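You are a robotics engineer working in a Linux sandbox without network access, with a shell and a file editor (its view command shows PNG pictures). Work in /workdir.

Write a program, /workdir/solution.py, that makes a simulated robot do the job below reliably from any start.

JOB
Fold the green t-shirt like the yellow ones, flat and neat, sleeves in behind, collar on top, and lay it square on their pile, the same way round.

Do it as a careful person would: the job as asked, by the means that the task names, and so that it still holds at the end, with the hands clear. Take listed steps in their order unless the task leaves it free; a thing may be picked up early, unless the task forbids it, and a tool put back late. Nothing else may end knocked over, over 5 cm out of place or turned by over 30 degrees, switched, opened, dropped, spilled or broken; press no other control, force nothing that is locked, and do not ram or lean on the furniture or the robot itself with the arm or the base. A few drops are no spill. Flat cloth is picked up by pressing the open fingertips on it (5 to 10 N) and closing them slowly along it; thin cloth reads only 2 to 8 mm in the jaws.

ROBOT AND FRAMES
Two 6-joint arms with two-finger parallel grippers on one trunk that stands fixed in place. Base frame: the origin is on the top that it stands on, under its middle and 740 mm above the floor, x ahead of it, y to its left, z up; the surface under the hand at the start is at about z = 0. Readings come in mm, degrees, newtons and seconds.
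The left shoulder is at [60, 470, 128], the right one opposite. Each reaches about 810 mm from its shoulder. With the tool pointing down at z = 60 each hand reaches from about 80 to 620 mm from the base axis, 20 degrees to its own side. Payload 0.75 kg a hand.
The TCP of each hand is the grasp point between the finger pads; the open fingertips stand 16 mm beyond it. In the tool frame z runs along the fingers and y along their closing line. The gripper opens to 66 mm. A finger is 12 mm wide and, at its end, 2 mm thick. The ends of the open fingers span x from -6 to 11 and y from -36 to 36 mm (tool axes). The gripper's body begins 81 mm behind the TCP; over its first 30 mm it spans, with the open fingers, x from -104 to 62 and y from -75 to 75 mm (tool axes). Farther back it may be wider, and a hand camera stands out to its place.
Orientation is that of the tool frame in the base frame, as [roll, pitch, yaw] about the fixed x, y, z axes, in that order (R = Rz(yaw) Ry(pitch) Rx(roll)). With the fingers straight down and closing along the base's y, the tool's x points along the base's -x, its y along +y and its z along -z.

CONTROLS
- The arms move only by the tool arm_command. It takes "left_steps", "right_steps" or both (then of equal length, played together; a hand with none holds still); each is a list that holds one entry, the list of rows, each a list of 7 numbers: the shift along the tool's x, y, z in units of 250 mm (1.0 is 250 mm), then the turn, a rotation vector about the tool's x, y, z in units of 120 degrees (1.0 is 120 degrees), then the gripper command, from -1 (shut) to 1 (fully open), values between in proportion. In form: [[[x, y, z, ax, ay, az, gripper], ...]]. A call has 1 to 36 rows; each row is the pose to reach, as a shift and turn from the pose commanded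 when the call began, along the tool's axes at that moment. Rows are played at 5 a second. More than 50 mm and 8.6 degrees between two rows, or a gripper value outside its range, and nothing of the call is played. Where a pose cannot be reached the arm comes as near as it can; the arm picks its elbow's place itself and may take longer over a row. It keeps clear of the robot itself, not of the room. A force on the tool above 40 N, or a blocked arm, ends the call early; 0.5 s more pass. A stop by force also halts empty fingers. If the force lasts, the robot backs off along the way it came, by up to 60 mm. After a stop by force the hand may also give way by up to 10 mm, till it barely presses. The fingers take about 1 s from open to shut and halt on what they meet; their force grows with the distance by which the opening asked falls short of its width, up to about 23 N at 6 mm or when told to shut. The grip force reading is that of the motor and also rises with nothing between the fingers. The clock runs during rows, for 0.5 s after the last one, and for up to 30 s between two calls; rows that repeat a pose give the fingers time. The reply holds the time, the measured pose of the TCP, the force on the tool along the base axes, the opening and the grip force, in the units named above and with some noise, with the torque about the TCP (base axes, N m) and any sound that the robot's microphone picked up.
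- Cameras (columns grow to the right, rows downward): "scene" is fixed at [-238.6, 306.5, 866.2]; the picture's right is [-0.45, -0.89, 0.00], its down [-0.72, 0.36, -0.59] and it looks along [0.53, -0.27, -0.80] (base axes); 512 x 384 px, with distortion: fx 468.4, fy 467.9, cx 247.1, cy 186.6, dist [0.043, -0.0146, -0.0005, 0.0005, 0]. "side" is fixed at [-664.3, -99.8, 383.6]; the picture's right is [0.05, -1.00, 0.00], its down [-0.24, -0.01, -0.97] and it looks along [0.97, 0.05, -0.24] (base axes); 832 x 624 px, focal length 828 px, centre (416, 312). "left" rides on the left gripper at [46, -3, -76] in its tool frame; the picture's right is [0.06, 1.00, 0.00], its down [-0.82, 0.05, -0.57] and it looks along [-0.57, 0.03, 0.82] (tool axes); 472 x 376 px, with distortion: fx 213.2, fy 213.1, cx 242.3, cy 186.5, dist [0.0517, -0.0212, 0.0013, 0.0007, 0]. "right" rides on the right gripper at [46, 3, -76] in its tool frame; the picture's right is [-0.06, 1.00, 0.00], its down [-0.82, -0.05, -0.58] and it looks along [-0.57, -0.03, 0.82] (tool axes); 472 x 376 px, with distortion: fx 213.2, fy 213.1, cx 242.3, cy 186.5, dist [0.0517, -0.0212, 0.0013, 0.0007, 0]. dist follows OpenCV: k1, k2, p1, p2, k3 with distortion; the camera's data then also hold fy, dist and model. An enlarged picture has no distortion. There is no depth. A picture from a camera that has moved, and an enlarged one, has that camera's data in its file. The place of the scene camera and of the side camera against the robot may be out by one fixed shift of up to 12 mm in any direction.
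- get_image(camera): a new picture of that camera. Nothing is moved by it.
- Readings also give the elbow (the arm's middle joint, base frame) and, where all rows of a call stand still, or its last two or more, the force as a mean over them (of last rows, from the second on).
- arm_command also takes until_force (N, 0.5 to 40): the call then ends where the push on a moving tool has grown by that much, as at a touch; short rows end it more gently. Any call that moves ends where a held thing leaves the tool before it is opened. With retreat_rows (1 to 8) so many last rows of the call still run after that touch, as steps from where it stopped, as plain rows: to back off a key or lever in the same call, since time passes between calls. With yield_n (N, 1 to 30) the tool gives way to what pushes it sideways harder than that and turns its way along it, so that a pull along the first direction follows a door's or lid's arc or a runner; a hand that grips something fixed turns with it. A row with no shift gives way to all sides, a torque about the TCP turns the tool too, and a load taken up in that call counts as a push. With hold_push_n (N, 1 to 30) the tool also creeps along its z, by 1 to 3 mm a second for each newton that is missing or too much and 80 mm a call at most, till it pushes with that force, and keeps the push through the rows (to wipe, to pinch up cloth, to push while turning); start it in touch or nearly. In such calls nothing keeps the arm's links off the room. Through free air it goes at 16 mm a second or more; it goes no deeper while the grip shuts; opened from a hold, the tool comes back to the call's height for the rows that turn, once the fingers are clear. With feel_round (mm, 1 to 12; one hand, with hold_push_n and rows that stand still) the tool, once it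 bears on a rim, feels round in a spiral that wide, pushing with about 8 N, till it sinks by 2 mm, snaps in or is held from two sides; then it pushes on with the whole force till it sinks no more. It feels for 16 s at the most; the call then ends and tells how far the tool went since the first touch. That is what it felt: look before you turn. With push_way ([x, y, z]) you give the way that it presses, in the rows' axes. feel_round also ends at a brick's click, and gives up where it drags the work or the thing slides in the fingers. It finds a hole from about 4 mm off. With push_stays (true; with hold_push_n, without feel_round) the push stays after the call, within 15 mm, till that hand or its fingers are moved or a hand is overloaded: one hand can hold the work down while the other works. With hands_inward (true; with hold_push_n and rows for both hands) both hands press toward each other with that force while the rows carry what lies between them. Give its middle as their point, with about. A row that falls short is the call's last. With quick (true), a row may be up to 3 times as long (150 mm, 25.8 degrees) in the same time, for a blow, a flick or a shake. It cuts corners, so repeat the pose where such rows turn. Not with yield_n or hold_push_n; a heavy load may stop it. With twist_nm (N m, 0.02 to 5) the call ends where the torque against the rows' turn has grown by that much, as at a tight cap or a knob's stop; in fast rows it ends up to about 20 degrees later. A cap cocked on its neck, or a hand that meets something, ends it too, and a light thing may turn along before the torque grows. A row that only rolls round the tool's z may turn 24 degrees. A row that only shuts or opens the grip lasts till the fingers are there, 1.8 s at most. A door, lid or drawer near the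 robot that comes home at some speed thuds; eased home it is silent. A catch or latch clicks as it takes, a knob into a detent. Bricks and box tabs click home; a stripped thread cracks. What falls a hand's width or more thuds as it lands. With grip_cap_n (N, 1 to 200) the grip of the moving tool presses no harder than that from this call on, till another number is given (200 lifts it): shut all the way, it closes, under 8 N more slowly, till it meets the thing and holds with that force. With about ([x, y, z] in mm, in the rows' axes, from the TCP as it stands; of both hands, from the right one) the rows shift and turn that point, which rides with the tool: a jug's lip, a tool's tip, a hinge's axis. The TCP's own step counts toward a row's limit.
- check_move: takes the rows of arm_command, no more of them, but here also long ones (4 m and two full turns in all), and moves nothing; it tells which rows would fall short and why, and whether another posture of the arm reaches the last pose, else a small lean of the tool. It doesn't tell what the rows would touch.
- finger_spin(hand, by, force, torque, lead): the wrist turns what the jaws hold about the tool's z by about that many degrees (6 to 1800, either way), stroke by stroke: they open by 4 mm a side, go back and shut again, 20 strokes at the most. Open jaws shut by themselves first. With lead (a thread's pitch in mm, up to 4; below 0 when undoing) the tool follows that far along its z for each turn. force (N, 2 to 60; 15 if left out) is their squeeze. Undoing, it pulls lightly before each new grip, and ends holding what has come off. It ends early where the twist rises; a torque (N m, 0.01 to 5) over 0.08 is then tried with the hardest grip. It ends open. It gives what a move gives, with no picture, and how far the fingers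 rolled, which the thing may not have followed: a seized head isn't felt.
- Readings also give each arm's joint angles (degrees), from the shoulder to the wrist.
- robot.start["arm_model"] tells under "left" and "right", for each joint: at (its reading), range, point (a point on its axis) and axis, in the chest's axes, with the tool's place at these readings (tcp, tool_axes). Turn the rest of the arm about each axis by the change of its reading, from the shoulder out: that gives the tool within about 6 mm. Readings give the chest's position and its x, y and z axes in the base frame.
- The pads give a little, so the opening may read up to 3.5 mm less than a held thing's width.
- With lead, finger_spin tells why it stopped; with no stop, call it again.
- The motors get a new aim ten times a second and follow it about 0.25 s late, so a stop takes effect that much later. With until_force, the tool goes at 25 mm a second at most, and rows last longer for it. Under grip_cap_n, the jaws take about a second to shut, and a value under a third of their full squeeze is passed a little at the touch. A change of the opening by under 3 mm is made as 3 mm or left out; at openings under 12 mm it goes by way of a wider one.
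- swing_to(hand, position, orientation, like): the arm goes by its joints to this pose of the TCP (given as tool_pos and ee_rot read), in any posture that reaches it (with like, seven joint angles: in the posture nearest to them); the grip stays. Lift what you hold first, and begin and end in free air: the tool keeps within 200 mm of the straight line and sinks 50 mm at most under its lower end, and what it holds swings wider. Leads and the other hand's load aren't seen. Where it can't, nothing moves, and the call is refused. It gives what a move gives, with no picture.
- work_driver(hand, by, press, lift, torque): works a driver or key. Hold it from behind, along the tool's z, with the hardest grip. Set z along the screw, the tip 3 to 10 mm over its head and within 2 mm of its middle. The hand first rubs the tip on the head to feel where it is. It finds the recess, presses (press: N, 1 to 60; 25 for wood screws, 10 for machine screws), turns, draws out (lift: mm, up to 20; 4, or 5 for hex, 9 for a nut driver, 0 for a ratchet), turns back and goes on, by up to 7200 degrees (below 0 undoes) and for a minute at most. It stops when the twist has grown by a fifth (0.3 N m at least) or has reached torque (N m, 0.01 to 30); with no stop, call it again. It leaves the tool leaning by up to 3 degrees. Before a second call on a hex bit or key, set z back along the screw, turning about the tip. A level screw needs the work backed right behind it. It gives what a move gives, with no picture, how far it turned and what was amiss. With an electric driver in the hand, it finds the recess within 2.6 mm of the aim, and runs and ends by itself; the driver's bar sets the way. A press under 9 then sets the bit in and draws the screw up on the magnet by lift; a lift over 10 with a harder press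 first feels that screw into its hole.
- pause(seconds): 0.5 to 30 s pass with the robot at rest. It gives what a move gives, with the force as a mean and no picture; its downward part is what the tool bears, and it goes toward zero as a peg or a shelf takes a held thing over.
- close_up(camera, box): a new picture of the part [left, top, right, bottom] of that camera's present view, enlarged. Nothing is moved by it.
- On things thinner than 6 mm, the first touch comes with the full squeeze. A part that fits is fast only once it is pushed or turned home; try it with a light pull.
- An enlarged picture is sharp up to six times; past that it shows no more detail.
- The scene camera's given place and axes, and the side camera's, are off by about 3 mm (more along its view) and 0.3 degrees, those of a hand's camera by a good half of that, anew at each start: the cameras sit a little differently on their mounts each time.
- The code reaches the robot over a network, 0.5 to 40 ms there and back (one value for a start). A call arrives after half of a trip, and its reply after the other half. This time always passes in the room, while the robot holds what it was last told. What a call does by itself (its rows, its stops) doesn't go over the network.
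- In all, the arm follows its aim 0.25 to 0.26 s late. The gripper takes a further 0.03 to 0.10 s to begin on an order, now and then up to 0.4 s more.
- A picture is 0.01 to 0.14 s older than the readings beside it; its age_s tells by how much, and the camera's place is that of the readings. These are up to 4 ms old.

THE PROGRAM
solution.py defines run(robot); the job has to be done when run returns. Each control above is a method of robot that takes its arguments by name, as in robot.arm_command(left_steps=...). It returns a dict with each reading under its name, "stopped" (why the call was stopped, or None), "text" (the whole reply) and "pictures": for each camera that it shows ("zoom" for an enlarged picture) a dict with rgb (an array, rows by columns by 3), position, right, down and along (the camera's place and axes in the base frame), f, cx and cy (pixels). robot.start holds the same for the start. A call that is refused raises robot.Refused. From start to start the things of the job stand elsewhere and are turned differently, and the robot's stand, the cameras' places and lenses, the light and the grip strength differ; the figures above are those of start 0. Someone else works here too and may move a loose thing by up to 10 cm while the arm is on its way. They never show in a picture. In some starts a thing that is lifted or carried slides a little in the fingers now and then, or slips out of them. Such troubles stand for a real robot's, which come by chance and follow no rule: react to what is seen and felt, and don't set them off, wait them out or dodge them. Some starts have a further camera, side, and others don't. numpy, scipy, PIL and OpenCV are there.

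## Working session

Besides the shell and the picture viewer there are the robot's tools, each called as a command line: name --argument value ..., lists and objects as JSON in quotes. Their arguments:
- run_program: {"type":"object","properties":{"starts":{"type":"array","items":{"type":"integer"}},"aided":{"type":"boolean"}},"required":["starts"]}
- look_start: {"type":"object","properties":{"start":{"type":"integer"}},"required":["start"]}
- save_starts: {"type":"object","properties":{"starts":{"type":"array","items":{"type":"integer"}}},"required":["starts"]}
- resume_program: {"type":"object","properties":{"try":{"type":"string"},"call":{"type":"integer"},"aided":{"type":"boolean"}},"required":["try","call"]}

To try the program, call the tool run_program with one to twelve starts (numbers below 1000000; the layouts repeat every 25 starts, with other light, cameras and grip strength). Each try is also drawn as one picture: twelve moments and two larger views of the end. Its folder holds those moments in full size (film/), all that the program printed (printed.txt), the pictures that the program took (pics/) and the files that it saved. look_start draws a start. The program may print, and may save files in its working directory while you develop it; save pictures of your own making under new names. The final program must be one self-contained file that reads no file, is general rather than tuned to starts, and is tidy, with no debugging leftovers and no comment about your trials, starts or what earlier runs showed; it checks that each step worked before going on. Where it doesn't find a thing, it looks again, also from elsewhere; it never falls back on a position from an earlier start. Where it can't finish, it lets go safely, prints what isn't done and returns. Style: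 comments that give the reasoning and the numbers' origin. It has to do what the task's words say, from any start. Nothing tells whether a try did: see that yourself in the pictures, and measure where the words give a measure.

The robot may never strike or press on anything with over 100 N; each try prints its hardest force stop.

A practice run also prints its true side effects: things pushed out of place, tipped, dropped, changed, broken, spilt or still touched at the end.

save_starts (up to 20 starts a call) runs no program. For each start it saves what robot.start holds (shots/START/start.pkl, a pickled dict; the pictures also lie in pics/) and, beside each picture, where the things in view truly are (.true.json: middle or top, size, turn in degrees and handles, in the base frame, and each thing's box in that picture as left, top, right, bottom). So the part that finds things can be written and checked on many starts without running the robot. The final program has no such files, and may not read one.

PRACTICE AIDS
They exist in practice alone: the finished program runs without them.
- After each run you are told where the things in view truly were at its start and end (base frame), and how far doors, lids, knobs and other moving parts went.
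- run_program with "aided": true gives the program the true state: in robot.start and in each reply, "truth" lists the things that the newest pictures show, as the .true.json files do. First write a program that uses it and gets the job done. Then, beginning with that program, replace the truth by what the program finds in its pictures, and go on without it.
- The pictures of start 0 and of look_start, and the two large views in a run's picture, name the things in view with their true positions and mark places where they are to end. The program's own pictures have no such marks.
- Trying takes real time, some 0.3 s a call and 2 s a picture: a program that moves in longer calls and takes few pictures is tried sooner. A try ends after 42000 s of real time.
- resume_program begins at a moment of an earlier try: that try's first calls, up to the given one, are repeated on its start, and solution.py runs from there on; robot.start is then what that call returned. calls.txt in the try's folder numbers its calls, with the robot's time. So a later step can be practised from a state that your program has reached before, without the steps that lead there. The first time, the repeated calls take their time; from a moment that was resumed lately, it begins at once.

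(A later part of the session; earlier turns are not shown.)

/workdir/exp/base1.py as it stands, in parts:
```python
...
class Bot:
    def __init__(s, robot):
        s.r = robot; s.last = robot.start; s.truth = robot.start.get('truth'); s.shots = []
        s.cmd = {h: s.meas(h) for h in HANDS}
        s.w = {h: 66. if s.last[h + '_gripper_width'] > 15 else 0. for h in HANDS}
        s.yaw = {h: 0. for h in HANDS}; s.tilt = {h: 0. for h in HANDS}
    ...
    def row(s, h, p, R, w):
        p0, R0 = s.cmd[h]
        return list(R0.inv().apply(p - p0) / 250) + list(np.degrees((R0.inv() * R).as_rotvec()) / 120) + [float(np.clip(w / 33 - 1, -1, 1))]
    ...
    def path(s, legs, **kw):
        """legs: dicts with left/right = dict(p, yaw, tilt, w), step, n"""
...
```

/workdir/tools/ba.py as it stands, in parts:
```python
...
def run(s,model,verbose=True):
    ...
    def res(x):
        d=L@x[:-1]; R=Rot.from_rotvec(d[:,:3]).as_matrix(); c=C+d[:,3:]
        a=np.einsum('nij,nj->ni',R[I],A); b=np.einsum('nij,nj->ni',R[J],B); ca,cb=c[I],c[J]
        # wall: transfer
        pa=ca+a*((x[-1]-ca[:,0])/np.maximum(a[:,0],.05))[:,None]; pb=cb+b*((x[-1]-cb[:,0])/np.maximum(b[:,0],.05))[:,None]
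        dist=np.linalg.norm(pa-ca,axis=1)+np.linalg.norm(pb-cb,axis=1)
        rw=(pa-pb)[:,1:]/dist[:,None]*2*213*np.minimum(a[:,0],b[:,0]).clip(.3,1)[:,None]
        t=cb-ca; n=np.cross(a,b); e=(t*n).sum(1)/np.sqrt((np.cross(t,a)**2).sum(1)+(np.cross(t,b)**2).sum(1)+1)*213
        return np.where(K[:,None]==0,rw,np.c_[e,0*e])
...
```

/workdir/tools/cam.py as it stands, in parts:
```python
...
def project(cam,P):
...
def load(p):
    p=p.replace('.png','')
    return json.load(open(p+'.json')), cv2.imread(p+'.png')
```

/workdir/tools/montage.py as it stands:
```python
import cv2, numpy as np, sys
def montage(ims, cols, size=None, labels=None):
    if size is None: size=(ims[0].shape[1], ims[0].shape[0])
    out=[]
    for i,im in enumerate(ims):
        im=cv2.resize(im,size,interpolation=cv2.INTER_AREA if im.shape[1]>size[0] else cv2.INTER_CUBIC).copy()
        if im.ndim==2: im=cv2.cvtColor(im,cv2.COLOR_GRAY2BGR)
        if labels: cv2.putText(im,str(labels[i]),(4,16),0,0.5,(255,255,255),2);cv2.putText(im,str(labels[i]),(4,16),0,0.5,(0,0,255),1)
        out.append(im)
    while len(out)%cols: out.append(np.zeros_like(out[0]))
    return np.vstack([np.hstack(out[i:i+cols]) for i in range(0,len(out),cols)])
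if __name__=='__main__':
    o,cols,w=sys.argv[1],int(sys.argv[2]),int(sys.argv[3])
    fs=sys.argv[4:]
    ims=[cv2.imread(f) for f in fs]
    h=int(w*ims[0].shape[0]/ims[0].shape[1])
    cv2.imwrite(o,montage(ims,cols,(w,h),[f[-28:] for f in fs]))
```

View /workdir/view/a.png

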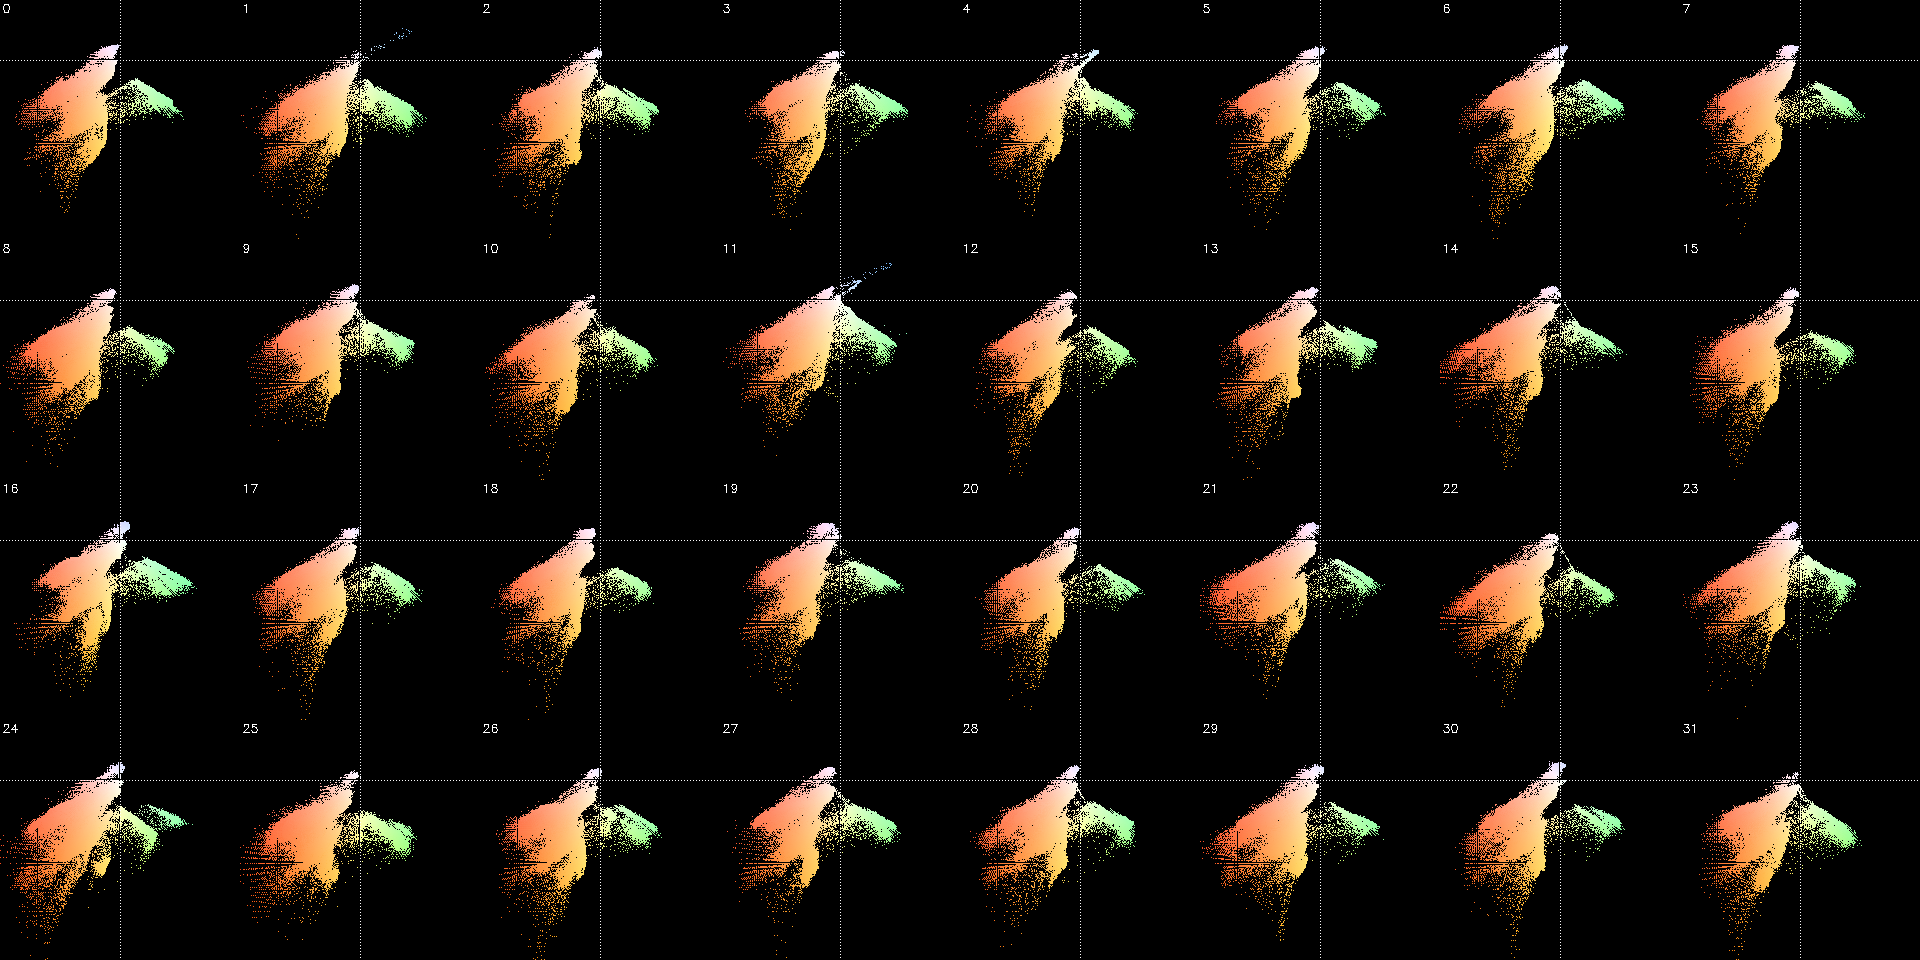

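```bash
cd /workdir; cat > tools/truth.py <<'E'
import json,glob
def truth(s):
    T={}
    for f in sorted(glob.glob(f'/workdir/shots/{s}/pics/*.true.json')):
        d=json.load(open(f)); d=d if isinstance(d,list) else d.get('things',d)
        for t in d: T[{'green':'green','shall':'basket'}.get(t['name'][:5],'pile' if t['centre'][2]>25 else 'under')]=t
    return T
E
python3 - <<'E'
import sys,pickle; sys.path.insert(0,'/workdir/tools')
from cam import *
from truth import truth
np.set_printoptions(precision=2,suppress=True,linewidth=220)
def samp(p,P):
    uv=project(p,P); H,W=p['rgb'].shape[:2]; ok=(uv[:,0]>0)&(uv[:,0]<W-1)&(uv[:,1]>0)&(uv[:,1]<H-1)
    px=cv2.GaussianBlur(p['rgb'],(0,0),1)[uv[ok,1].astype(int),uv[ok,0].astype(int)].astype(float); px=px[px.max(1)>75]
    if len(px)<60: return None
    h=(px[:,1]-px[:,2])/np.maximum(px[:,0]-px[:,2],1); s=1-px[:,2]/px[:,0]
    return 'h%s s%s v%d'%(np.percentile(h,[3,50,97]),np.percentile(s,[3,50,97]),np.median(px[:,0]))
rng=np.random.default_rng(0)
for s in range(0,32,2):
    S=pickle.load(open(f'shots/{s}/start.pkl','rb')); T=truth(s)
    if 'pile' not in T: continue
    c=np.array(T['pile']['centre']); b=np.array(T['basket']['centre'])
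    for cam in('scene','side','right'):
        p=S['pictures'][cam]
        r=rng.uniform(-1,1,(800,3))
        print(s,cam[:4],'Y',samp(p,c+r*[65,65,0]+[0,0,11]),'| W',samp(p,[b[0]+20,-150,0]+r*[110,350,0]),'| B',samp(p,[b[0]+195,0,100]+r*[0,400,70]),'| K',samp(p,b+r*[100,130,0]+[0,0,20]))
E
```

```text
0 scen Y h[0.63 0.73 0.74] s[0.59 0.61 0.65] v199 | W h[0.47 0.56 0.61] s[0.48 0.56 0.64] v184 | B h[0.28 0.3  0.45] s[0.35 0.55 0.6 ] v128 | K h[0.47 0.57 0.63] s[0.19 0.22 0.33] v169
0 side Y h[0.65 0.72 0.75] s[0.44 0.47 0.5 ] v224 | W h[-7.69  0.57  0.61] s[0.   0.52 0.62] v209 | B h[-9.    0.28  0.44] s[-0.02  0.53  0.57] v149 | K h[0.56 0.59 0.62] s[0.11 0.15 0.17] v215
0 righ Y None | W h[0.45 0.58 0.65] s[0.41 0.5  0.64] v206 | B h[0.26 0.29 0.48] s[0.29 0.49 0.55] v153 | K None
2 scen Y h[0.46 0.72 0.74] s[0.14 0.64 0.66] v182 | W h[0.48 0.53 0.6 ] s[0.52 0.59 0.66] v158 | B h[0.29 0.32 0.47] s[0.37 0.57 0.61] v108 | K h[0.53 0.62 0.68] s[0.21 0.25 0.32] v152
2 side Y h[0.61 0.66 0.68] s[0.48 0.54 0.6 ] v199 | W h[0.46 0.52 0.58] s[0.47 0.6  0.66] v178 | B h[0.29 0.32 0.48] s[0.38 0.58 0.62] v133 | K None
2 righ Y h[0.63 0.68 0.73] s[0.6  0.63 0.68] v184 | W h[0.48 0.53 0.6 ] s[0.5  0.58 0.64] v176 | B h[0.29 0.31 0.49] s[0.33 0.55 0.59] v134 | K h[0.6  0.64 0.68] s[0.18 0.21 0.25] v191
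6 scen Y h[0.69 0.76 0.79] s[0.43 0.53 0.59] v218 | W h[0.49 0.6  0.64] s[0.45 0.53 0.62] v207 | B h[0.29 0.32 0.5 ] s[0.29 0.52 0.56] v153 | K h[0.49 0.63 0.72] s[0.14 0.19 0.46] v187
6 side Y h[0.76 0.83 0.84] s[0.35 0.41 0.47] v217 | W h[-8.    0.64  0.69] s[-0.09  0.49  0.59] v191 | B h[-8.    0.33  0.59] s[-0.1   0.51  0.54] v135 | K h[0.77 0.86 0.95] s[0.08 0.12 0.2 ] v182
6 righ Y None | W h[0.49 0.61 0.66] s[0.44 0.54 0.65] v189 | B h[0.29 0.33 0.54] s[0.28 0.53 0.55] v151 | K None
8 scen Y h[0.47 0.71 0.73] s[0.18 0.64 0.67] v212 | W h[0.45 0.51 0.57] s[0.51 0.59 0.67] v183 | B h[0.28 0.31 0.41] s[0.39 0.55 0.6 ] v129 | K h[0.47 0.59 0.63] s[0.2  0.23 0.36] v191
8 side Y h[-0.75  0.65  0.67] s[0.04 0.53 0.58] v192 | W h[0.44 0.51 0.56] s[0.55 0.6  0.67] v178 | B h[0.28 0.3  0.46] s[0.4  0.61 0.64] v117 | K None
8 righ Y None | W h[0.41 0.46 0.53] s[0.57 0.65 0.74] v181 | B h[0.27 0.29 0.41] s[0.45 0.63 0.65] v143 | K None
10 scen Y h[0.6  0.67 0.69] s[0.6  0.63 0.66] v192 | W h[0.45 0.5  0.57] s[0.55 0.62 0.7 ] v167 | B h[0.29 0.32 0.45] s[0.39 0.6  0.65] v115 | K h[0.54 0.58 0.62] s[0.25 0.3  0.33] v165
10 side Y h[0.57 0.66 0.68] s[0.47 0.52 0.68] v203 | W h[0.47 0.51 0.58] s[0.53 0.61 0.67] v181 | B h[0.29 0.32 0.58] s[0.26 0.6  0.65] v127 | K h[0.52 0.59 0.61] s[0.23 0.28 0.37] v177
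10 righ Y h[0.59 0.66 0.69] s[0.66 0.68 0.71] v190 | W h[0.44 0.5  0.56] s[0.54 0.62 0.71] v166 | B h[0.28 0.31 0.47] s[0.4  0.6  0.64] v129 | K None
12 scen Y h[0.44 0.67 0.69] s[0.22 0.66 0.68] v238 | W h[0.45 0.5  0.55] s[0.54 0.61 0.67] v209 | B h[0.29 0.33 0.41] s[0.43 0.55 0.61] v140 | K h[0.45 0.58 0.61] s[0.24 0.27 0.5 ] v216
12 side Y h[0.59 0.66 0.68] s[0.48 0.53 0.56] v240 | W h[0.44 0.51 0.56] s[0.47 0.6  0.67] v210 | B h[0.29 0.31 0.47] s[0.38 0.59 0.62] v141 | K h[0.54 0.59 0.62] s[0.23 0.26 0.31] v211
12 righ Y None | W h[0.44 0.48 0.55] s[0.55 0.63 0.72] v158 | B h[0.28 0.3  0.42] s[0.43 0.6  0.62] v126 | K None
14 scen Y h[0.65 0.71 0.73] s[0.55 0.59 0.62] v199 | W h[0.47 0.55 0.61] s[0.48 0.55 0.64] v187 | B h[0.28 0.31 0.43] s[0.36 0.53 0.58] v126 | K h[0.49 0.61 0.68] s[0.17 0.21 0.31] v181
14 side Y h[0.63 0.68 0.7 ] s[0.52 0.55 0.57] v193 | W h[0.45 0.53 0.59] s[0.49 0.57 0.66] v177 | B h[-0.14  0.29  0.44] s[0.14 0.56 0.6 ] v120 | K h[0.55 0.59 0.62] s[0.17 0.2  0.26] v179
14 righ Y None | W h[0.46 0.53 0.61] s[0.51 0.6  0.7 ] v145 | B h[0.29 0.31 0.43] s[0.39 0.56 0.61] v110 | K None
16 scen Y h[0.64 0.7  0.72] s[0.56 0.59 0.61] v187 | W h[0.46 0.5  0.58] s[0.44 0.58 0.65] v153 | B h[0.28 0.3  0.42] s[0.35 0.52 0.57] v120 | K None
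16 side Y h[0.73 0.8  1.  ] s[0.02 0.49 0.53] v191 | W h[0.52 0.56 2.  ] s[-0.01  0.52  0.6 ] v145 | B h[0.29 0.33 2.  ] s[0.01 0.49 0.55] v97 | K h[0.81 0.89 1.  ] s[0.09 0.13 0.16] v156
16 righ Y None | W h[0.45 0.48 0.55] s[0.52 0.62 0.67] v147 | B h[0.27 0.31 0.44] s[0.37 0.55 0.62] v113 | K h[0.48 0.53 0.56] s[0.23 0.25 0.27] v175
18 scen Y h[0.64 0.69 0.71] s[0.56 0.59 0.61] v196 | W h[0.43 0.53 0.58] s[0.47 0.57 0.65] v180 | B h[0.27 0.3  0.42] s[0.38 0.56 0.61] v128 | K h[0.5  0.55 0.59] s[0.19 0.22 0.3 ] v185
18 side Y h[0.63 0.69 0.72] s[0.51 0.56 0.6 ] v216 | W h[0.5  0.55 0.6 ] s[0.49 0.55 0.63] v199 | B h[0.27 0.3  0.42] s[0.4  0.57 0.6 ] v141 | K h[0.55 0.59 0.62] s[0.19 0.21 0.26] v201
18 righ Y None | W h[0.44 0.53 0.6 ] s[0.49 0.58 0.67] v212 | B h[0.27 0.3  0.46] s[0.35 0.56 0.6 ] v167 | K None
20 scen Y h[0.62 0.69 0.71] s[0.56 0.61 0.64] v174 | W h[0.47 0.53 0.59] s[0.52 0.58 0.66] v158 | B h[0.29 0.32 0.44] s[0.36 0.54 0.59] v105 | K h[0.54 0.58 0.65] s[0.2  0.24 0.28] v146
20 side Y h[0.66 0.71 0.73] s[0.48 0.52 0.56] v198 | W h[0.47 0.55 0.69] s[0.31 0.56 0.64] v177 | B h[0.29 0.32 0.5 ] s[0.19 0.55 0.59] v116 | K h[0.62 0.67 0.71] s[0.18 0.2  0.24] v175
20 righ Y None | W h[0.46 0.51 0.58] s[0.54 0.62 0.71] v154 | B h[0.3  0.33 0.48] s[0.38 0.57 0.64] v116 | K None
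22 scen Y h[0.62 0.69 0.7 ] s[0.6  0.63 0.66] v189 | W h[0.48 0.54 0.6 ] s[0.52 0.59 0.66] v181 | B h[0.3  0.33 0.45] s[0.4  0.57 0.62] v127 | K h[0.52 0.61 0.65] s[0.23 0.27 0.34] v179
22 side Y h[0.64 0.7  0.72] s[0.53 0.58 0.62] v192 | W h[0.48 0.55 0.62] s[0.51 0.6  0.67] v179 | B h[0.3  0.33 0.5 ] s[0.3  0.59 0.63] v121 | K h[0.56 0.65 0.69] s[0.21 0.26 0.33] v179
22 righ Y None | W h[0.46 0.51 0.58] s[0.54 0.63 0.7 ] v172 | B h[0.29 0.31 0.49] s[0.4  0.6  0.64] v130 | K None
24 scen Y h[0.69 0.78 0.8 ] s[0.57 0.59 0.64] v191 | W h[0.53 0.59 0.65] s[0.45 0.53 0.59] v169 | B None | K h[0.52 0.76 0.94] s[0.09 0.12 0.34] v180
24 side Y h[0.54 0.59 0.6 ] s[0.51 0.56 0.64] v215 | W h[0.42 0.49 0.52] s[0.55 0.62 0.69] v202 | B h[0.26 0.28 0.42] s[0.4  0.62 0.66] v143 | K h[0.42 0.45 0.48] s[0.28 0.32 0.54] v194
24 righ Y None | W h[0.46 0.53 0.61] s[0.48 0.59 0.67] v175 | B h[0.28 0.3  0.48] s[0.33 0.56 0.6 ] v141 | K None
26 scen Y h[0.58 0.65 0.67] s[0.64 0.66 0.71] v189 | W h[0.44 0.5  0.54] s[0.57 0.63 0.7 ] v167 | B h[0.28 0.31 0.41] s[0.45 0.62 0.66] v114 | K h[0.44 0.51 0.54] s[0.3  0.33 0.42] v168
26 side Y h[0.66 0.73 0.75] s[0.49 0.54 0.58] v189 | W h[0.48 0.55 0.61] s[0.5  0.57 0.66] v167 | B h[0.3  0.32 0.51] s[0.33 0.56 0.59] v113 | K h[0.67 0.71 0.76] s[0.16 0.19 0.24] v175
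26 righ Y None | W h[0.46 0.53 0.59] s[0.54 0.62 0.72] v163 | B h[0.3  0.32 0.48] s[0.41 0.59 0.64] v117 | K None
28 scen Y h[0.68 0.76 0.78] s[0.56 0.58 0.6 ] v182 | W h[0.47 0.58 0.63] s[0.45 0.54 0.63] v170 | B h[0.27 0.3  0.46] s[0.34 0.55 0.59] v120 | K h[0.59 0.64 0.69] s[0.13 0.15 0.2 ] v175
28 side Y h[0.66 0.73 0.75] s[0.4  0.47 0.54] v221 | W h[0.48 0.59 0.63] s[0.44 0.53 0.63] v206 | B h[0.28 0.3  0.48] s[0.34 0.56 0.6 ] v149 | K h[0.46 0.58 0.63] s[0.14 0.2  0.48] v192
28 righ Y None | W h[0.44 0.57 0.62] s[0.45 0.54 0.66] v230 | B h[0.28 0.32 0.48] s[0.32 0.51 0.58] v186 | K None
30 scen Y h[0.67 0.74 0.76] s[0.57 0.59 0.61] v186 | W h[-6.48  0.55  0.61] s[-0.04  0.55  0.63] v162 | B h[-10.94   0.32   0.47] s[-0.15  0.49  0.56] v106 | K h[0.6  0.67 0.76] s[0.14 0.17 0.21] v162
30 side Y h[0.66 0.7  0.72] s[0.45 0.5  0.56] v210 | W h[0.47 0.56 1.89] s[0.07 0.56 0.64] v185 | B h[0.29 0.32 0.52] s[0.21 0.56 0.6 ] v123 | K h[0.58 0.62 0.65] s[0.18 0.21 0.25] v188
30 righ Y None | W h[0.52 0.59 0.67] s[0.44 0.53 0.63] v157 | B h[0.3  0.34 0.55] s[0.28 0.47 0.56] v112 | K None
```

```bash
mkdir -p /workdir/src; cd /workdir; cat > src/a_head.py <<'E'
"""Fold the green t-shirt like the yellow ones and lay it on their pile.

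Units: mm, degrees, base frame.
"""
import cv2
import numpy as np
from scipy import ndimage, optimize
from scipy.spatial.transform import Rotation as Rot

HANDS = ('left', 'right')
SIDE = {'left': 1, 'right': -1}


class Setback(Exception):
    """A step did not work; the shirt has to be looked at anew."""


def unit(degrees):
    return np.array([np.cos(np.radians(degrees)), np.sin(np.radians(degrees))])


def heading(v):
    return float(np.degrees(np.arctan2(v[1], v[0])))


def wrap(degrees, period=360):
    return (degrees + period / 2) % period - period / 2


def norm(v):
    return np.linalg.norm(v, axis=-1)


def at(xy, z):
    return np.array([xy[0], xy[1], z], float)


def placed(points, origin, turn):
    """Plane points, turned about zero and then shifted to origin."""
    c, s = unit(turn)
    return np.asarray(points, float) @ np.array([[c, s], [-s, c]]) + origin

E
cat > src/b_kin.py <<'E'

# ---------------------------------------------------------------- kinematics
# Lengths and joint ranges are those of robot.start["arm_model"]. The upper arm is bent, so the
# line from shoulder to elbow leans 11.3 degrees more than the shoulder joint reads.
SHOULDER = {h: np.array([60., 470. * SIDE[h], 128.]) for h in HANDS}
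UPPER_ARM, FOREARM, HAND, CRANK = 305.9, 300., 200., 11.3
# The elbow is kept 20 degrees short of straight, where the arm would crawl.
JOINT_MIN = np.array([-175, -104, 22, -175, -105, -175])
JOINT_MAX = np.array([175, 70, 178, 175, 126, 175])
OPEN = 66.


def rot_y(degrees):
    c, s = unit(degrees)
    return np.array([[c, 0, s], [0, 1, 0], [-s, 0, c]])


def rot_z(degrees):
    c, s = unit(degrees)
    return np.array([[c, -s, 0], [s, c, 0], [0, 0, 1]])


def forward(hand, q):
    """TCP and tool axes (as columns) at the joint angles q."""
    base = rot_z(q[0])
    fore = base @ rot_y(q[1] + q[2])
    axes = fore @ rot_z(q[3]) @ rot_y(q[4]) @ rot_z(q[5])
    elbow = SHOULDER[hand] + UPPER_ARM * (base @ rot_y(q[1] + CRANK))[:, 2]
    return elbow + FOREARM * fore[:, 2] + HAND * axes[:, 2], axes


def inverse(hand, pos, axes):
    """Joint angles (elbow up) for a pose of the TCP, or None where it is out of reach."""
    wrist = pos - HAND * axes[:, 2] - SHOULDER[hand]
    out = np.hypot(wrist[0], wrist[1])
    span = np.hypot(out, wrist[2])
    if not 60 < span < UPPER_ARM + FOREARM:
        return None
    at_shoulder = np.arccos((UPPER_ARM ** 2 + span ** 2 - FOREARM ** 2) / (2 * UPPER_ARM * span))
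    at_elbow = np.arccos((UPPER_ARM ** 2 + FOREARM ** 2 - span ** 2) / (2 * UPPER_ARM * FOREARM))
    q0 = heading(wrist)
    q1 = np.degrees(np.arctan2(out, wrist[2]) - at_shoulder) - CRANK
    q2 = 180 - np.degrees(at_elbow) + CRANK
    rest = (rot_z(q0) @ rot_y(q1 + q2)).T @ axes
    q3 = wrap(heading(rest[:2, 2]), 180)
    rest = rot_z(q3).T @ rest
    return np.array([q0, q1, q2, q3, heading(rest[[2, 0], 2]), heading(rest[1, [1, 0]])])


def slack(hand, pos, axes):
    """Degrees that the tightest joint has left in this pose; below 0 it can't be reached."""
    q = inverse(hand, pos, axes)
    return -99. if q is None else min((q - JOINT_MIN).min(), (JOINT_MAX - q).min())


def joint_angles(hand, reading):
    """The six moving joints as forward() counts them; the left arm's rolls read mirrored."""
    q = np.array(reading[hand + '_joint angles'], float)[[0, 1, 3, 4, 5, 6]]
    q[[0, 3, 5]] *= -SIDE[hand]
    return q


def azimuth(hand, pos):
    return heading(np.subtract(pos[:2], SHOULDER[hand][:2]))


def tool_axes(yaw, lean=0.):
    """Fingers down and closing across the heading yaw, then leant to point along that heading."""
    return rot_z(yaw) @ rot_y(180 - lean)


def turned(axes, rotvec_degrees):
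    return Rot.from_rotvec(rotvec_degrees, degrees=True).as_matrix() @ axes


def tilted_out(hand, pos, axes, tilt):
    """The axes with the fingers swung away from the shoulder, which lengthens the reach."""
    return turned(axes, tilt * at(unit(azimuth(hand, pos) - 90), 0))

E
cat > src/d_view.py <<'E'

# ------------------------------------------------------------------- cameras
class View:
    """One picture and the place of its camera."""

    def __init__(self, camera, picture, reading):
        self.camera, self.rgb = camera, picture['rgb']
        self.focal = np.array([picture['f'], picture.get('fy') or picture['f']], float)
        self.centre = np.array([picture['cx'], picture['cy']], float)
        self.dist = np.array(np.zeros(5) if picture.get('dist') is None else picture['dist'], float)
        self.given = (np.array(picture['position'], float),
                      np.array([picture[k] for k in ('right', 'down', 'along')], float).T)
        self.pos, self.axes = self.given
        self.clear = np.ones(self.rgb.shape[:2], np.uint8)
        if camera in HANDS:
            self.joints = joint_angles(camera, reading)
            tcp, tool = forward(camera, self.joints)
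            self.mount = tool.T @ (self.pos - tcp), tool.T @ self.axes
            self.hide_fingers(reading[camera + '_gripper_width'])

    def hide_fingers(self, opening):
        """Blank the hand's own fingers: two wedges from the fingertips to the picture's rim."""
        rows, cols = self.clear.shape
        offset, axes = self.mount
        for side in (-1, 1):
            tip = (np.array([0, side * (opening / 2 - 3), 16]) - offset) @ axes
            u, v = tip[:2] / tip[2] * self.focal + self.centre - (0, 26)
            inner = u + side * 0.3 * (rows - v) * (opening > 15)
            wedge = [(u, v), (u + side * cols, v + 10), (u + side * cols, rows), (inner, rows)]
            cv2.fillPoly(self.clear, [np.int32(wedge)], 0)

    def correct(self, error):
        """Place the camera by its error: turn (3), shift (3) and the arm's joint offsets (6)."""
        pos, axes = self.given
        if self.camera in HANDS:
            tcp, tool = forward(self.camera, self.joints + error[6:])
            pos, axes = tcp + tool @ self.mount[0], tool @ self.mount[1]
        self.pos = pos + axes @ error[3:6]
        self.axes = axes @ turned(np.eye(3), error[:3])

    def pixels(self, points):
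        """Where points show in the picture; far outside it for those that are not in view."""
        p = ((points - self.pos) @ self.axes).astype(np.float32)
        depth = np.maximum(p[..., 2], 1)
        x, y = p[..., 0] / depth, p[..., 1] / depth
        r2 = np.minimum(x * x + y * y, 9)
        k1, k2, p1, p2, k3 = self.dist.astype(np.float32)
        gain = 1 + r2 * (k1 + r2 * (k2 + r2 * k3))
        uv = np.stack([x * gain + 2 * p1 * x * y + p2 * (r2 + 2 * x * x),
                       y * gain + 2 * p2 * x * y + p1 * (r2 + 2 * y * y)], -1)
        uv = (uv * self.focal + self.centre).astype(np.float32)
        uv[(p[..., 2] < 1) | (r2 > 2.6)] = -1000    # beyond the corners the lens model folds back
        return uv

    def rays(self, uv):
        """Unit rays through pixels, in the camera's own axes."""
        matrix = np.array([[self.focal[0], 0, self.centre[0]],
                           [0, self.focal[1], self.centre[1]], [0, 0, 1]])
        xy = cv2.undistortPoints(np.float64(uv).reshape(-1, 1, 2), matrix, self.dist).reshape(-1, 2)
        ray = np.c_[xy, np.ones(len(xy))]
        return ray / norm(ray)[:, None]

    def sample(self, points):
        """The colours at a grid of points, and which of these points are in the clear picture."""
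        uv = self.pixels(points)
        rgb = cv2.remap(self.rgb, uv, None, cv2.INTER_LINEAR, borderMode=cv2.BORDER_REPLICATE)
        return rgb.astype(np.float32), cv2.remap(self.clear, uv, None, cv2.INTER_NEAREST) > 0


def plane(xs, ys, zs):
    """A grid of points; one of the three coordinates is a single number."""
    return np.stack(np.meshgrid(xs, ys, zs, indexing='ij'), -1).squeeze().astype(np.float32)


def landmarks(view, grid):
    """SIFT features of a view that is first flattened on a plane, so that all views look alike."""
    rgb, seen = view.sample(grid)
    seen = cv2.erode(np.uint8(seen & (rgb.max(-1) > 40)), np.ones((7, 7), np.uint8))
    # Blue shows wood grain and mortar best; the logarithm evens out the cameras' brightness.
    grey = np.uint8(np.clip(70 * np.log(rgb @ np.float32([.15, .3, .75]) + 10) - 140, 0, 255))
    keys, looks = cv2.SIFT_create(600, contrastThreshold=0.008).detectAndCompute(grey, seen)
    if len(keys) < 3:
        return None
    spots = np.float32([k.pt for k in keys])[:, None]
    points = cv2.remap(grid, spots, None, cv2.INTER_LINEAR)[:, 0]
    return points, view.rays(view.pixels(points)), looks


def matches(views, grid, gate):
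    """Pairs of like features at most gate apart on the plane: view, view, ray, ray in each row."""
    marks = [(i, m) for i, m in enumerate(landmarks(v, grid) for v in views) if m]
    found = [np.zeros((0, 8))]
    for n, (i, (points_i, rays_i, looks_i)) in enumerate(marks):
        for j, (points_j, rays_j, looks_j) in marks[:n]:
            unlike = (looks_i ** 2).sum(1)[:, None] + (looks_j ** 2).sum(1) - 2 * looks_i @ looks_j.T
            apart = (points_i ** 2).sum(1)[:, None] + (points_j ** 2).sum(1) - 2 * points_i @ points_j.T
            unlike[apart > gate ** 2] = 1e6
            best = unlike.argmin(1)
            first, second = np.partition(unlike, 1, axis=1)[:, :2].T
            # Lowe's ratio test (0.7, squared), and each must be the other's best match.
            ok = (first < 0.5 * second) & (first < 220 ** 2)
            ok &= unlike.argmin(0)[best] == np.arange(len(best))
            found.append(np.c_[np.tile((i, j), (ok.sum(), 1)), rays_i[ok], rays_j[best[ok]]])
    return np.vstack(found)


def calibrate(views, wall):
    """Find each camera's error (see View.correct) by making all views agree with each other.

    The hands' cameras are turned by degrees against their readings, which is centimetres on the
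    table. A constant offset in each joint explains that, and it tells where the fingers truly are.
    """
    cameras = sorted({v.camera for v in views})
    # Spreads to be expected: mounts as the robot's data give them, joints as far as they are off.
    hand = [.2] * 3 + [1.5] * 3 + [1.2, .7, .7, 3, 3, 4]
    fixed = [.25] * 3 + [5.] * 3
    spreads = [hand if c in HANDS else fixed for c in cameras]
    cuts, spread = np.cumsum([len(s) for s in spreads]), np.r_[np.concatenate(spreads), 30.]

    def apply(x):
        errors = dict(zip(cameras, np.split(x, cuts)))
        for view in views:
            view.correct(errors[view.camera])
        return errors

    def misfit(x, pairs, on_wall):
        """How far, as an angle in hand-camera pixels, the two rays of each pair miss each other."""
        apply(x)
        pos, axes = np.array([v.pos for v in views]), np.array([v.axes for v in views])
        i, j = pairs[:, :2].astype(int).T
        a = np.einsum('nij,nj->ni', axes[i], pairs[:, 2:5])
        b = np.einsum('nij,nj->ni', axes[j], pairs[:, 5:8])
        base = pos[j] - pos[i]
        skew = (base * np.cross(a, b)).sum(1) / np.sqrt(
            (np.cross(base, a) ** 2 + np.cross(base, b) ** 2).sum(1) + 1)
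        # Features on the wall must also meet in its plane; those on the table may be at any height.
        far_a = (wall + x[-1] - pos[i, 0]) / np.maximum(a[:, 0], .05)
        far_b = (wall + x[-1] - pos[j, 0]) / np.maximum(b[:, 0], .05)
        gap = (a * far_a[:, None] - b * far_b[:, None] - base)[:, 1:]
        gap *= (2 * np.clip(np.minimum(a[:, 0], b[:, 0]), .3, 1) / (far_a + far_b))[:, None]
        return 213 * np.where(on_wall[:, None], gap, np.c_[skew, 0 * skew])

    x = np.zeros(len(spread))
    # A second round on the corrected views needs only a narrow gate, which keeps like bricks apart.
    for gate, scales in ((110, (20, 20, 10, 10, 5, 5, 3, 3, 2, 2)), (25, (3, 2, 1.5, 1.5, 1, 1))):
        apply(x)
        across = np.arange(-800, 800, 2.5)
        behind = matches(views, plane(wall + x[-1], across, np.arange(0, 600, 2.5)), gate)
        below = matches(views, plane(np.arange(-200, wall, 2.5), across, 10), gate + 15)
        pairs = np.vstack([behind, below])
        on_wall = np.arange(len(pairs)) < len(behind)
        for scale in scales:    # Gauss-Newton; false matches lose weight as the scale narrows
            miss = misfit(x, pairs, on_wall)
            slope = np.stack([(misfit(x + step, pairs, on_wall) - miss).ravel() / 1e-3
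                              for step in 1e-3 * np.eye(len(x))], 1)
            weight = np.repeat((1 + (norm(miss) / scale) ** 2) ** -2, 2) / max(scale, 1.5) ** 2
            x -= np.linalg.solve(slope.T @ (slope * weight[:, None]) + np.diag(spread ** -2),
                                 slope.T @ (weight * miss.ravel()) + x / spread ** 2)
    agreeing = int((norm(misfit(x, pairs, on_wall)) < 1).sum())
    return apply(x), agreeing

E
cat > tools/lib.py <<'E'
import sys,glob,pickle,time; sys.path.insert(0,'/workdir/tools')
def load_src(g,upto='zzz'):
    for f in sorted(glob.glob('/workdir/src/[a-y]_*.py')):
        if f.split('/')[-1]<=upto: exec(compile(open(f).read(),f,'exec'),g)
E
cat > /tmp/t1.py <<'E'
import sys; sys.path.insert(0,'/workdir/tools')
from lib import *; load_src(globals())
np.set_printoptions(precision=1,suppress=True,linewidth=220)
from montage import montage
ims=[]
for s,xw in((0,590),(1,700),(2,700),(5,660),(8,690),(19,710)):
    log=pickle.load(open(f'/workdir/runs/005_start{s}/log.pkl','rb'))
    L=[(c,p,l) for c,p,l in log[:35] if c in HANDS]+[x for x in log if x[0] in('scene','side')][-2:]
    V=[View(*x) for x in L]
    c,p,l=L[3]; pp,aa=forward(c,joint_angles(c,l)); 
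    if s==0: print(pp,l[c+'_tool_pos'],inverse(c,pp,aa),joint_angles(c,l),V[3].mount[0],V[2].mount[0])
    t=time.process_time(); E,n=calibrate(V,xw); print(s,n,'%.1fs'%(time.process_time()-t),{k:v for k,v in E.items()})
    T=[('left',(560,200),-80,20),('left',(200,150),-80,0),('right',(560,-150),80,30),('right',(200,50),80,0),('left',(300,-150),-80,35)]
    def tcp(E): return np.array([forward(h,inverse(h,at(p,15),tool_axes(y,le))+E[h][6:])[0]-at(p,15) for h,p,y,le in T])
    print('   tcp err',tcp(E).round(0).tolist())
    for name,idx in (('no fixed',range(len(V)-2)),('first7',list(range(14))+[len(V)-2]),('other',[0,1,4,5,6,7,10,11,12,13,20,21,len(V)-2])):
        W=[View(*L[i]) for i in idx]; E2,n=calibrate(W,xw); print('  ',name,n,(tcp(E2)-tcp(E)).round(0).tolist(),E2['left'][6:]-E['left'][6:],E2['right'][6:]-E['right'][6:])
    for v in V[:2]: ims.append((v.rgb*(0.5+0.5*v.clear[...,None])+60*(1-v.clear[...,None])).astype(np.uint8)[...,::-1])
cv2.imwrite('/workdir/view/a.png',montage(ims,4,(472,376),['']*len(ims)))
E
python3 /tmp/t1.py
```

```text
[ 418.5 -169.8  301.9] [418.6, -170.4, 302.8] [ 40.2  31.9  27.9  -0.7 120.5  -0.2] [ 40.2  31.9  27.9  -0.7 120.5  -0.2] [ 46.4   2.7 -77.3] [ 47.   -3.1 -76.4]
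0 687 16.0s {'left': array([-0. ,  0.1,  0. ,  1.3,  0.3,  0.1,  0.6,  0.1, -0.2, -0.5,  2. , -2.1]), 'right': array([-0.1,  0. , -0. ,  0.6, -0.1, -0.6,  1.1, -0.2,  0.3, -2.7, -0.4, -6.7]), 'scene': array([-0.1, -0.1, -0. , -1.8,  2.9, -0.1]), 'side': array([-0.1,  0.1, -0. ,  1.2,  2.6,  0.3])}
   tcp err [[-4.0, 5.0, 0.0], [-0.0, 6.0, 0.0], [-4.0, 3.0, -3.0], [-2.0, 1.0, 1.0], [2.0, 6.0, -3.0]]
   no fixed 580 [[0.0, 1.0, -0.0], [0.0, 1.0, -0.0], [-0.0, 1.0, -1.0], [-1.0, 1.0, -1.0], [1.0, 1.0, -0.0]] [ 0.1  0.   0.  -0.1  0.1 -0.1] [ 0.1  0.1 -0.1 -0.  -0.1 -0. ]
   first7 407 [[-1.0, -4.0, -1.0], [-2.0, -2.0, -1.0], [-0.0, 1.0, 0.0], [-0.0, 0.0, 1.0], [-4.0, -3.0, -0.0]] [-0.5  0.1  0.   0.2 -0.5 -0.3] [ 0.1  0.  -0.1 -0.1  0.1  0.1]
   other 173 [[-1.0, -5.0, -1.0], [-2.0, -2.0, -1.0], [-5.0, 5.0, 1.0], [-5.0, 0.0, 2.0], [-5.0, -3.0, -1.0]] [-0.5  0.1 -0.1  0.1 -0.3 -0.4] [ 0.7 -0.  -0.3 -0.4  0.7  1.1]
1 542 15.6s {'left': array([ 0. , -0. , -0. ,  0.3, -1. , -1.4,  0.6,  0. , -0.5, -1.2,  1.5,  2. ]), 'right': array([ 0. ,  0.1,  0. ,  1. , -0.5, -0.1,  1.9,  0.5, -0.1, -4.8, -0.7,  2.6]), 'scene': array([-0.1,  0.1, -0. ,  2. ,  1.5, -0.4]), 'side': array([-0. , -0.1, -0.1,  0.8,  0.6, -0.9])}
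   tcp err [[-1.0, 2.0, 3.0], [-0.0, 2.0, 2.0], [-6.0, 5.0, -10.0], [-1.0, 3.0, -3.0], [2.0, 3.0, 1.0]]
   no fixed 455 [[-0.0, 1.0, -1.0], [-0.0, 1.0, -1.0], [-0.0, -0.0, -2.0], [-0.0, -0.0, -2.0], [0.0, 1.0, -1.0]] [ 0.1  0.   0.2 -0.  -0.  -0.1] [ 0.   0.1  0.1  0.  -0.1  0. ]
   first7 312 [[-2.0, -1.0, -0.0], [-1.0, 1.0, -0.0], [-0.0, -1.0, -0.0], [0.0, -1.0, -0.0], [-2.0, 0.0, -0.0]] [-0.1 -0.1  0.2  0.   0.  -0.2] [-0.1 -0.   0.1  0.2  0.1 -0.1]
   other 176 [[-0.0, -1.0, -2.0], [-1.0, -0.0, -1.0], [-1.0, 1.0, 0.0], [-1.0, -0.0, 0.0], [-1.0, -1.0, -1.0]] [-0.1  0.1  0.2 -0.1 -0.4  0. ] [ 0.1 -0.1  0.2 -0.  -0.   0.1]
2 962 15.2s {'left': array([-0.1,  0.1,  0. ,  0.2, -0.1, -0.4,  0.4, -0. , -0.1, -1.4, -1. , -2.2]), 'right': array([-0.1,  0.2,  0.1,  1.6,  0. , -0.1,  0.4, -0. , -0.1, -1.8, -0.6, -3.2]), 'scene': array([ 0.2,  0.1, -0. ,  1.6, -2.4, -0.6]), 'side': array([-0.2,  0.1,  0. , -0.1,  2.9, -0.1])}
   tcp err [[5.0, -2.0, 3.0], [1.0, -5.0, 1.0], [1.0, -1.0, -1.0], [3.0, 2.0, 1.0], [4.0, -3.0, 4.0]]
   no fixed 844 [[-0.0, -0.0, -0.0], [0.0, -0.0, 0.0], [-0.0, 0.0, -0.0], [-0.0, -0.0, -0.0], [-0.0, -0.0, -0.0]] [-0.  0. -0.  0.  0.  0.] [ 0.  0. -0.  0.  0.  0.]
   first7 543 [[-0.0, -0.0, -1.0], [-0.0, 1.0, -1.0], [-1.0, 0.0, -1.0], [-0.0, -0.0, -0.0], [-0.0, 0.0, -1.0]] [-0.   0.   0.2  0.1 -0.2 -0.1] [ 0.  0.  0. -0.  0.  0.]
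   other 274 [[-0.0, 0.0, -1.0], [-0.0, 1.0, -1.0], [-0.0, -1.0, -1.0], [-0.0, -1.0, -1.0], [-0.0, 0.0, -1.0]] [-0.   0.   0.2  0.  -0.2 -0.1] [-0.  -0.   0.2  0.  -0.1  0. ]
5 641 17.9s {'left': array([ 0. ,  0. ,  0. , -0.6, -0.2,  0. , -0.4, -0.1, -0.3,  0.1, -0.8, -0. ]), 'right': array([ 0. , -0. , -0. , -0.5,  0.3,  0.1, -0.3,  0.3, -0.5, -0.9,  1.9, -3. ]), 'scene': array([-0.1, -0.1,  0. , -4.2,  2.7, -0.6]), 'side': array([-0.1,  0.2,  0.1,  1.4,  1.1, -1.6])}
   tcp err [[2.0, -4.0, 3.0], [-0.0, -5.0, 2.0], [-3.0, -5.0, -2.0], [4.0, -6.0, 0.0], [-2.0, -5.0, 4.0]]
   no fixed 523 [[-1.0, -1.0, -0.0], [-1.0, 0.0, -0.0], [-1.0, 0.0, 0.0], [-1.0, -1.0, 0.0], [-1.0, -0.0, -0.0]] [-0.1 -0.   0.1  0.1  0.   0.1] [ 0.  -0.2  0.2  0.1 -0.   0.2]
   first7 312 [[0.0, 0.0, -0.0], [0.0, -0.0, -0.0], [-1.0, 1.0, 0.0], [-1.0, 0.0, 1.0], [0.0, 0.0, 0.0]] [ 0.  -0.   0.  -0.  -0.1  0.1] [ 0.1 -0.1  0.1 -0.2 -0.1  0.1]
   other 210 [[-1.0, -1.0, 0.0], [-1.0, 0.0, 0.0], [1.0, -1.0, 1.0], [1.0, -0.0, 1.0], [-1.0, -0.0, 0.0]] [-0.1 -0.1  0.1  0.1 -0.1  0. ] [-0.1 -0.3  0.2 -0.  -0.1 -0.3]
8 817 18.8s {'left': array([-0.1,  0. ,  0. ,  0.3,  0.1, -0.3,  0.3, -0.2, -0.1,  0.3,  1.8,  2.6]), 'right': array([-0. ,  0. ,  0. , -0.3, -1.2, -1.7,  0.1, -0.9,  0.1,  1. , -0.3, -2.8]), 'scene': array([-0. ,  0.1,  0.1,  0.6,  1.5,  1.1]), 'side': array([-0.2, -0. , -0. , -0.3,  3.2, -1. ])}
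   tcp err [[-3.0, 4.0, 1.0], [0.0, 6.0, 2.0], [1.0, 4.0, 10.0], [-4.0, 3.0, 8.0], [1.0, 5.0, -1.0]]
   no fixed 628 [[-0.0, 0.0, -2.0], [0.0, 0.0, -1.0], [0.0, -1.0, -2.0], [1.0, -0.0, -2.0], [-0.0, 0.0, -2.0]] [-0.   0.2 -0.1  0.1  0.1 -0.1] [-0.1  0.1  0.1 -0.  -0.2 -0.1]
   first7 445 [[0.0, 1.0, -1.0], [1.0, 0.0, -0.0], [0.0, 0.0, -0.0], [-0.0, 0.0, -1.0], [1.0, 0.0, -1.0]] [ 0.1  0.1 -0.1  0.1  0.1 -0. ] [-0.   0.1 -0.   0.1 -0.1  0.1]
   other 242 [[2.0, 1.0, -1.0], [1.0, -0.0, -1.0], [1.0, 0.0, -2.0], [0.0, 1.0, -2.0], [2.0, 0.0, -1.0]] [ 0.1  0.1  0.1  0.1 -0.4  0.2] [ 0.   0.3 -0.1 -0.  -0.3  0. ]
19 760 16.5s {'left': array([-0.1,  0. ,  0. ,  0.1,  0. ,  0.7,  0.1, -0.2, -0.5,  0.9,  3.3,  0.5]), 'right': array([-0.1,  0. ,  0. , -0. , -0.8, -0.4, -0.5, -0.2, -0.6,  1. ,  2.8, -1. ]), 'scene': array([ 0.1,  0. , -0. ,  0.5, -1.9, -0.3]), 'side': array([ 0. , -0.1,  0. , -2.5,  0.3, -1.1])}
   tcp err [[-7.0, 5.0, 2.0], [-0.0, 9.0, 3.0], [-4.0, -2.0, 6.0], [-0.0, -6.0, 6.0], [-2.0, 7.0, -1.0]]
   no fixed 664 [[-0.0, -0.0, 1.0], [0.0, -0.0, 1.0], [-0.0, 0.0, -0.0], [-0.0, 0.0, -0.0], [-0.0, 0.0, 1.0]] [-0.  -0.  -0.1  0.   0.2 -0.1] [ 0. -0.  0. -0. -0.  0.]
   first7 455 [[0.0, 2.0, 0.0], [1.0, 1.0, 0.0], [0.0, 0.0, 0.0], [-0.0, 1.0, 0.0], [1.0, 1.0, 1.0]] [ 0.1 -0.1  0.1  0.3  0.   0.2] [ 0.1  0.  -0.  -0.1 -0.2  0. ]
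   other 264 [[-0.0, -0.0, -1.0], [-0.0, 1.0, -1.0], [-1.0, 0.0, 0.0], [-1.0, -0.0, 0.0], [-0.0, -0.0, -0.0]] [-0.1 -0.1  0.3  0.1 -0.4  0.1] [ 0.1 -0.3  0.5 -0.  -0.5  0.1]
```

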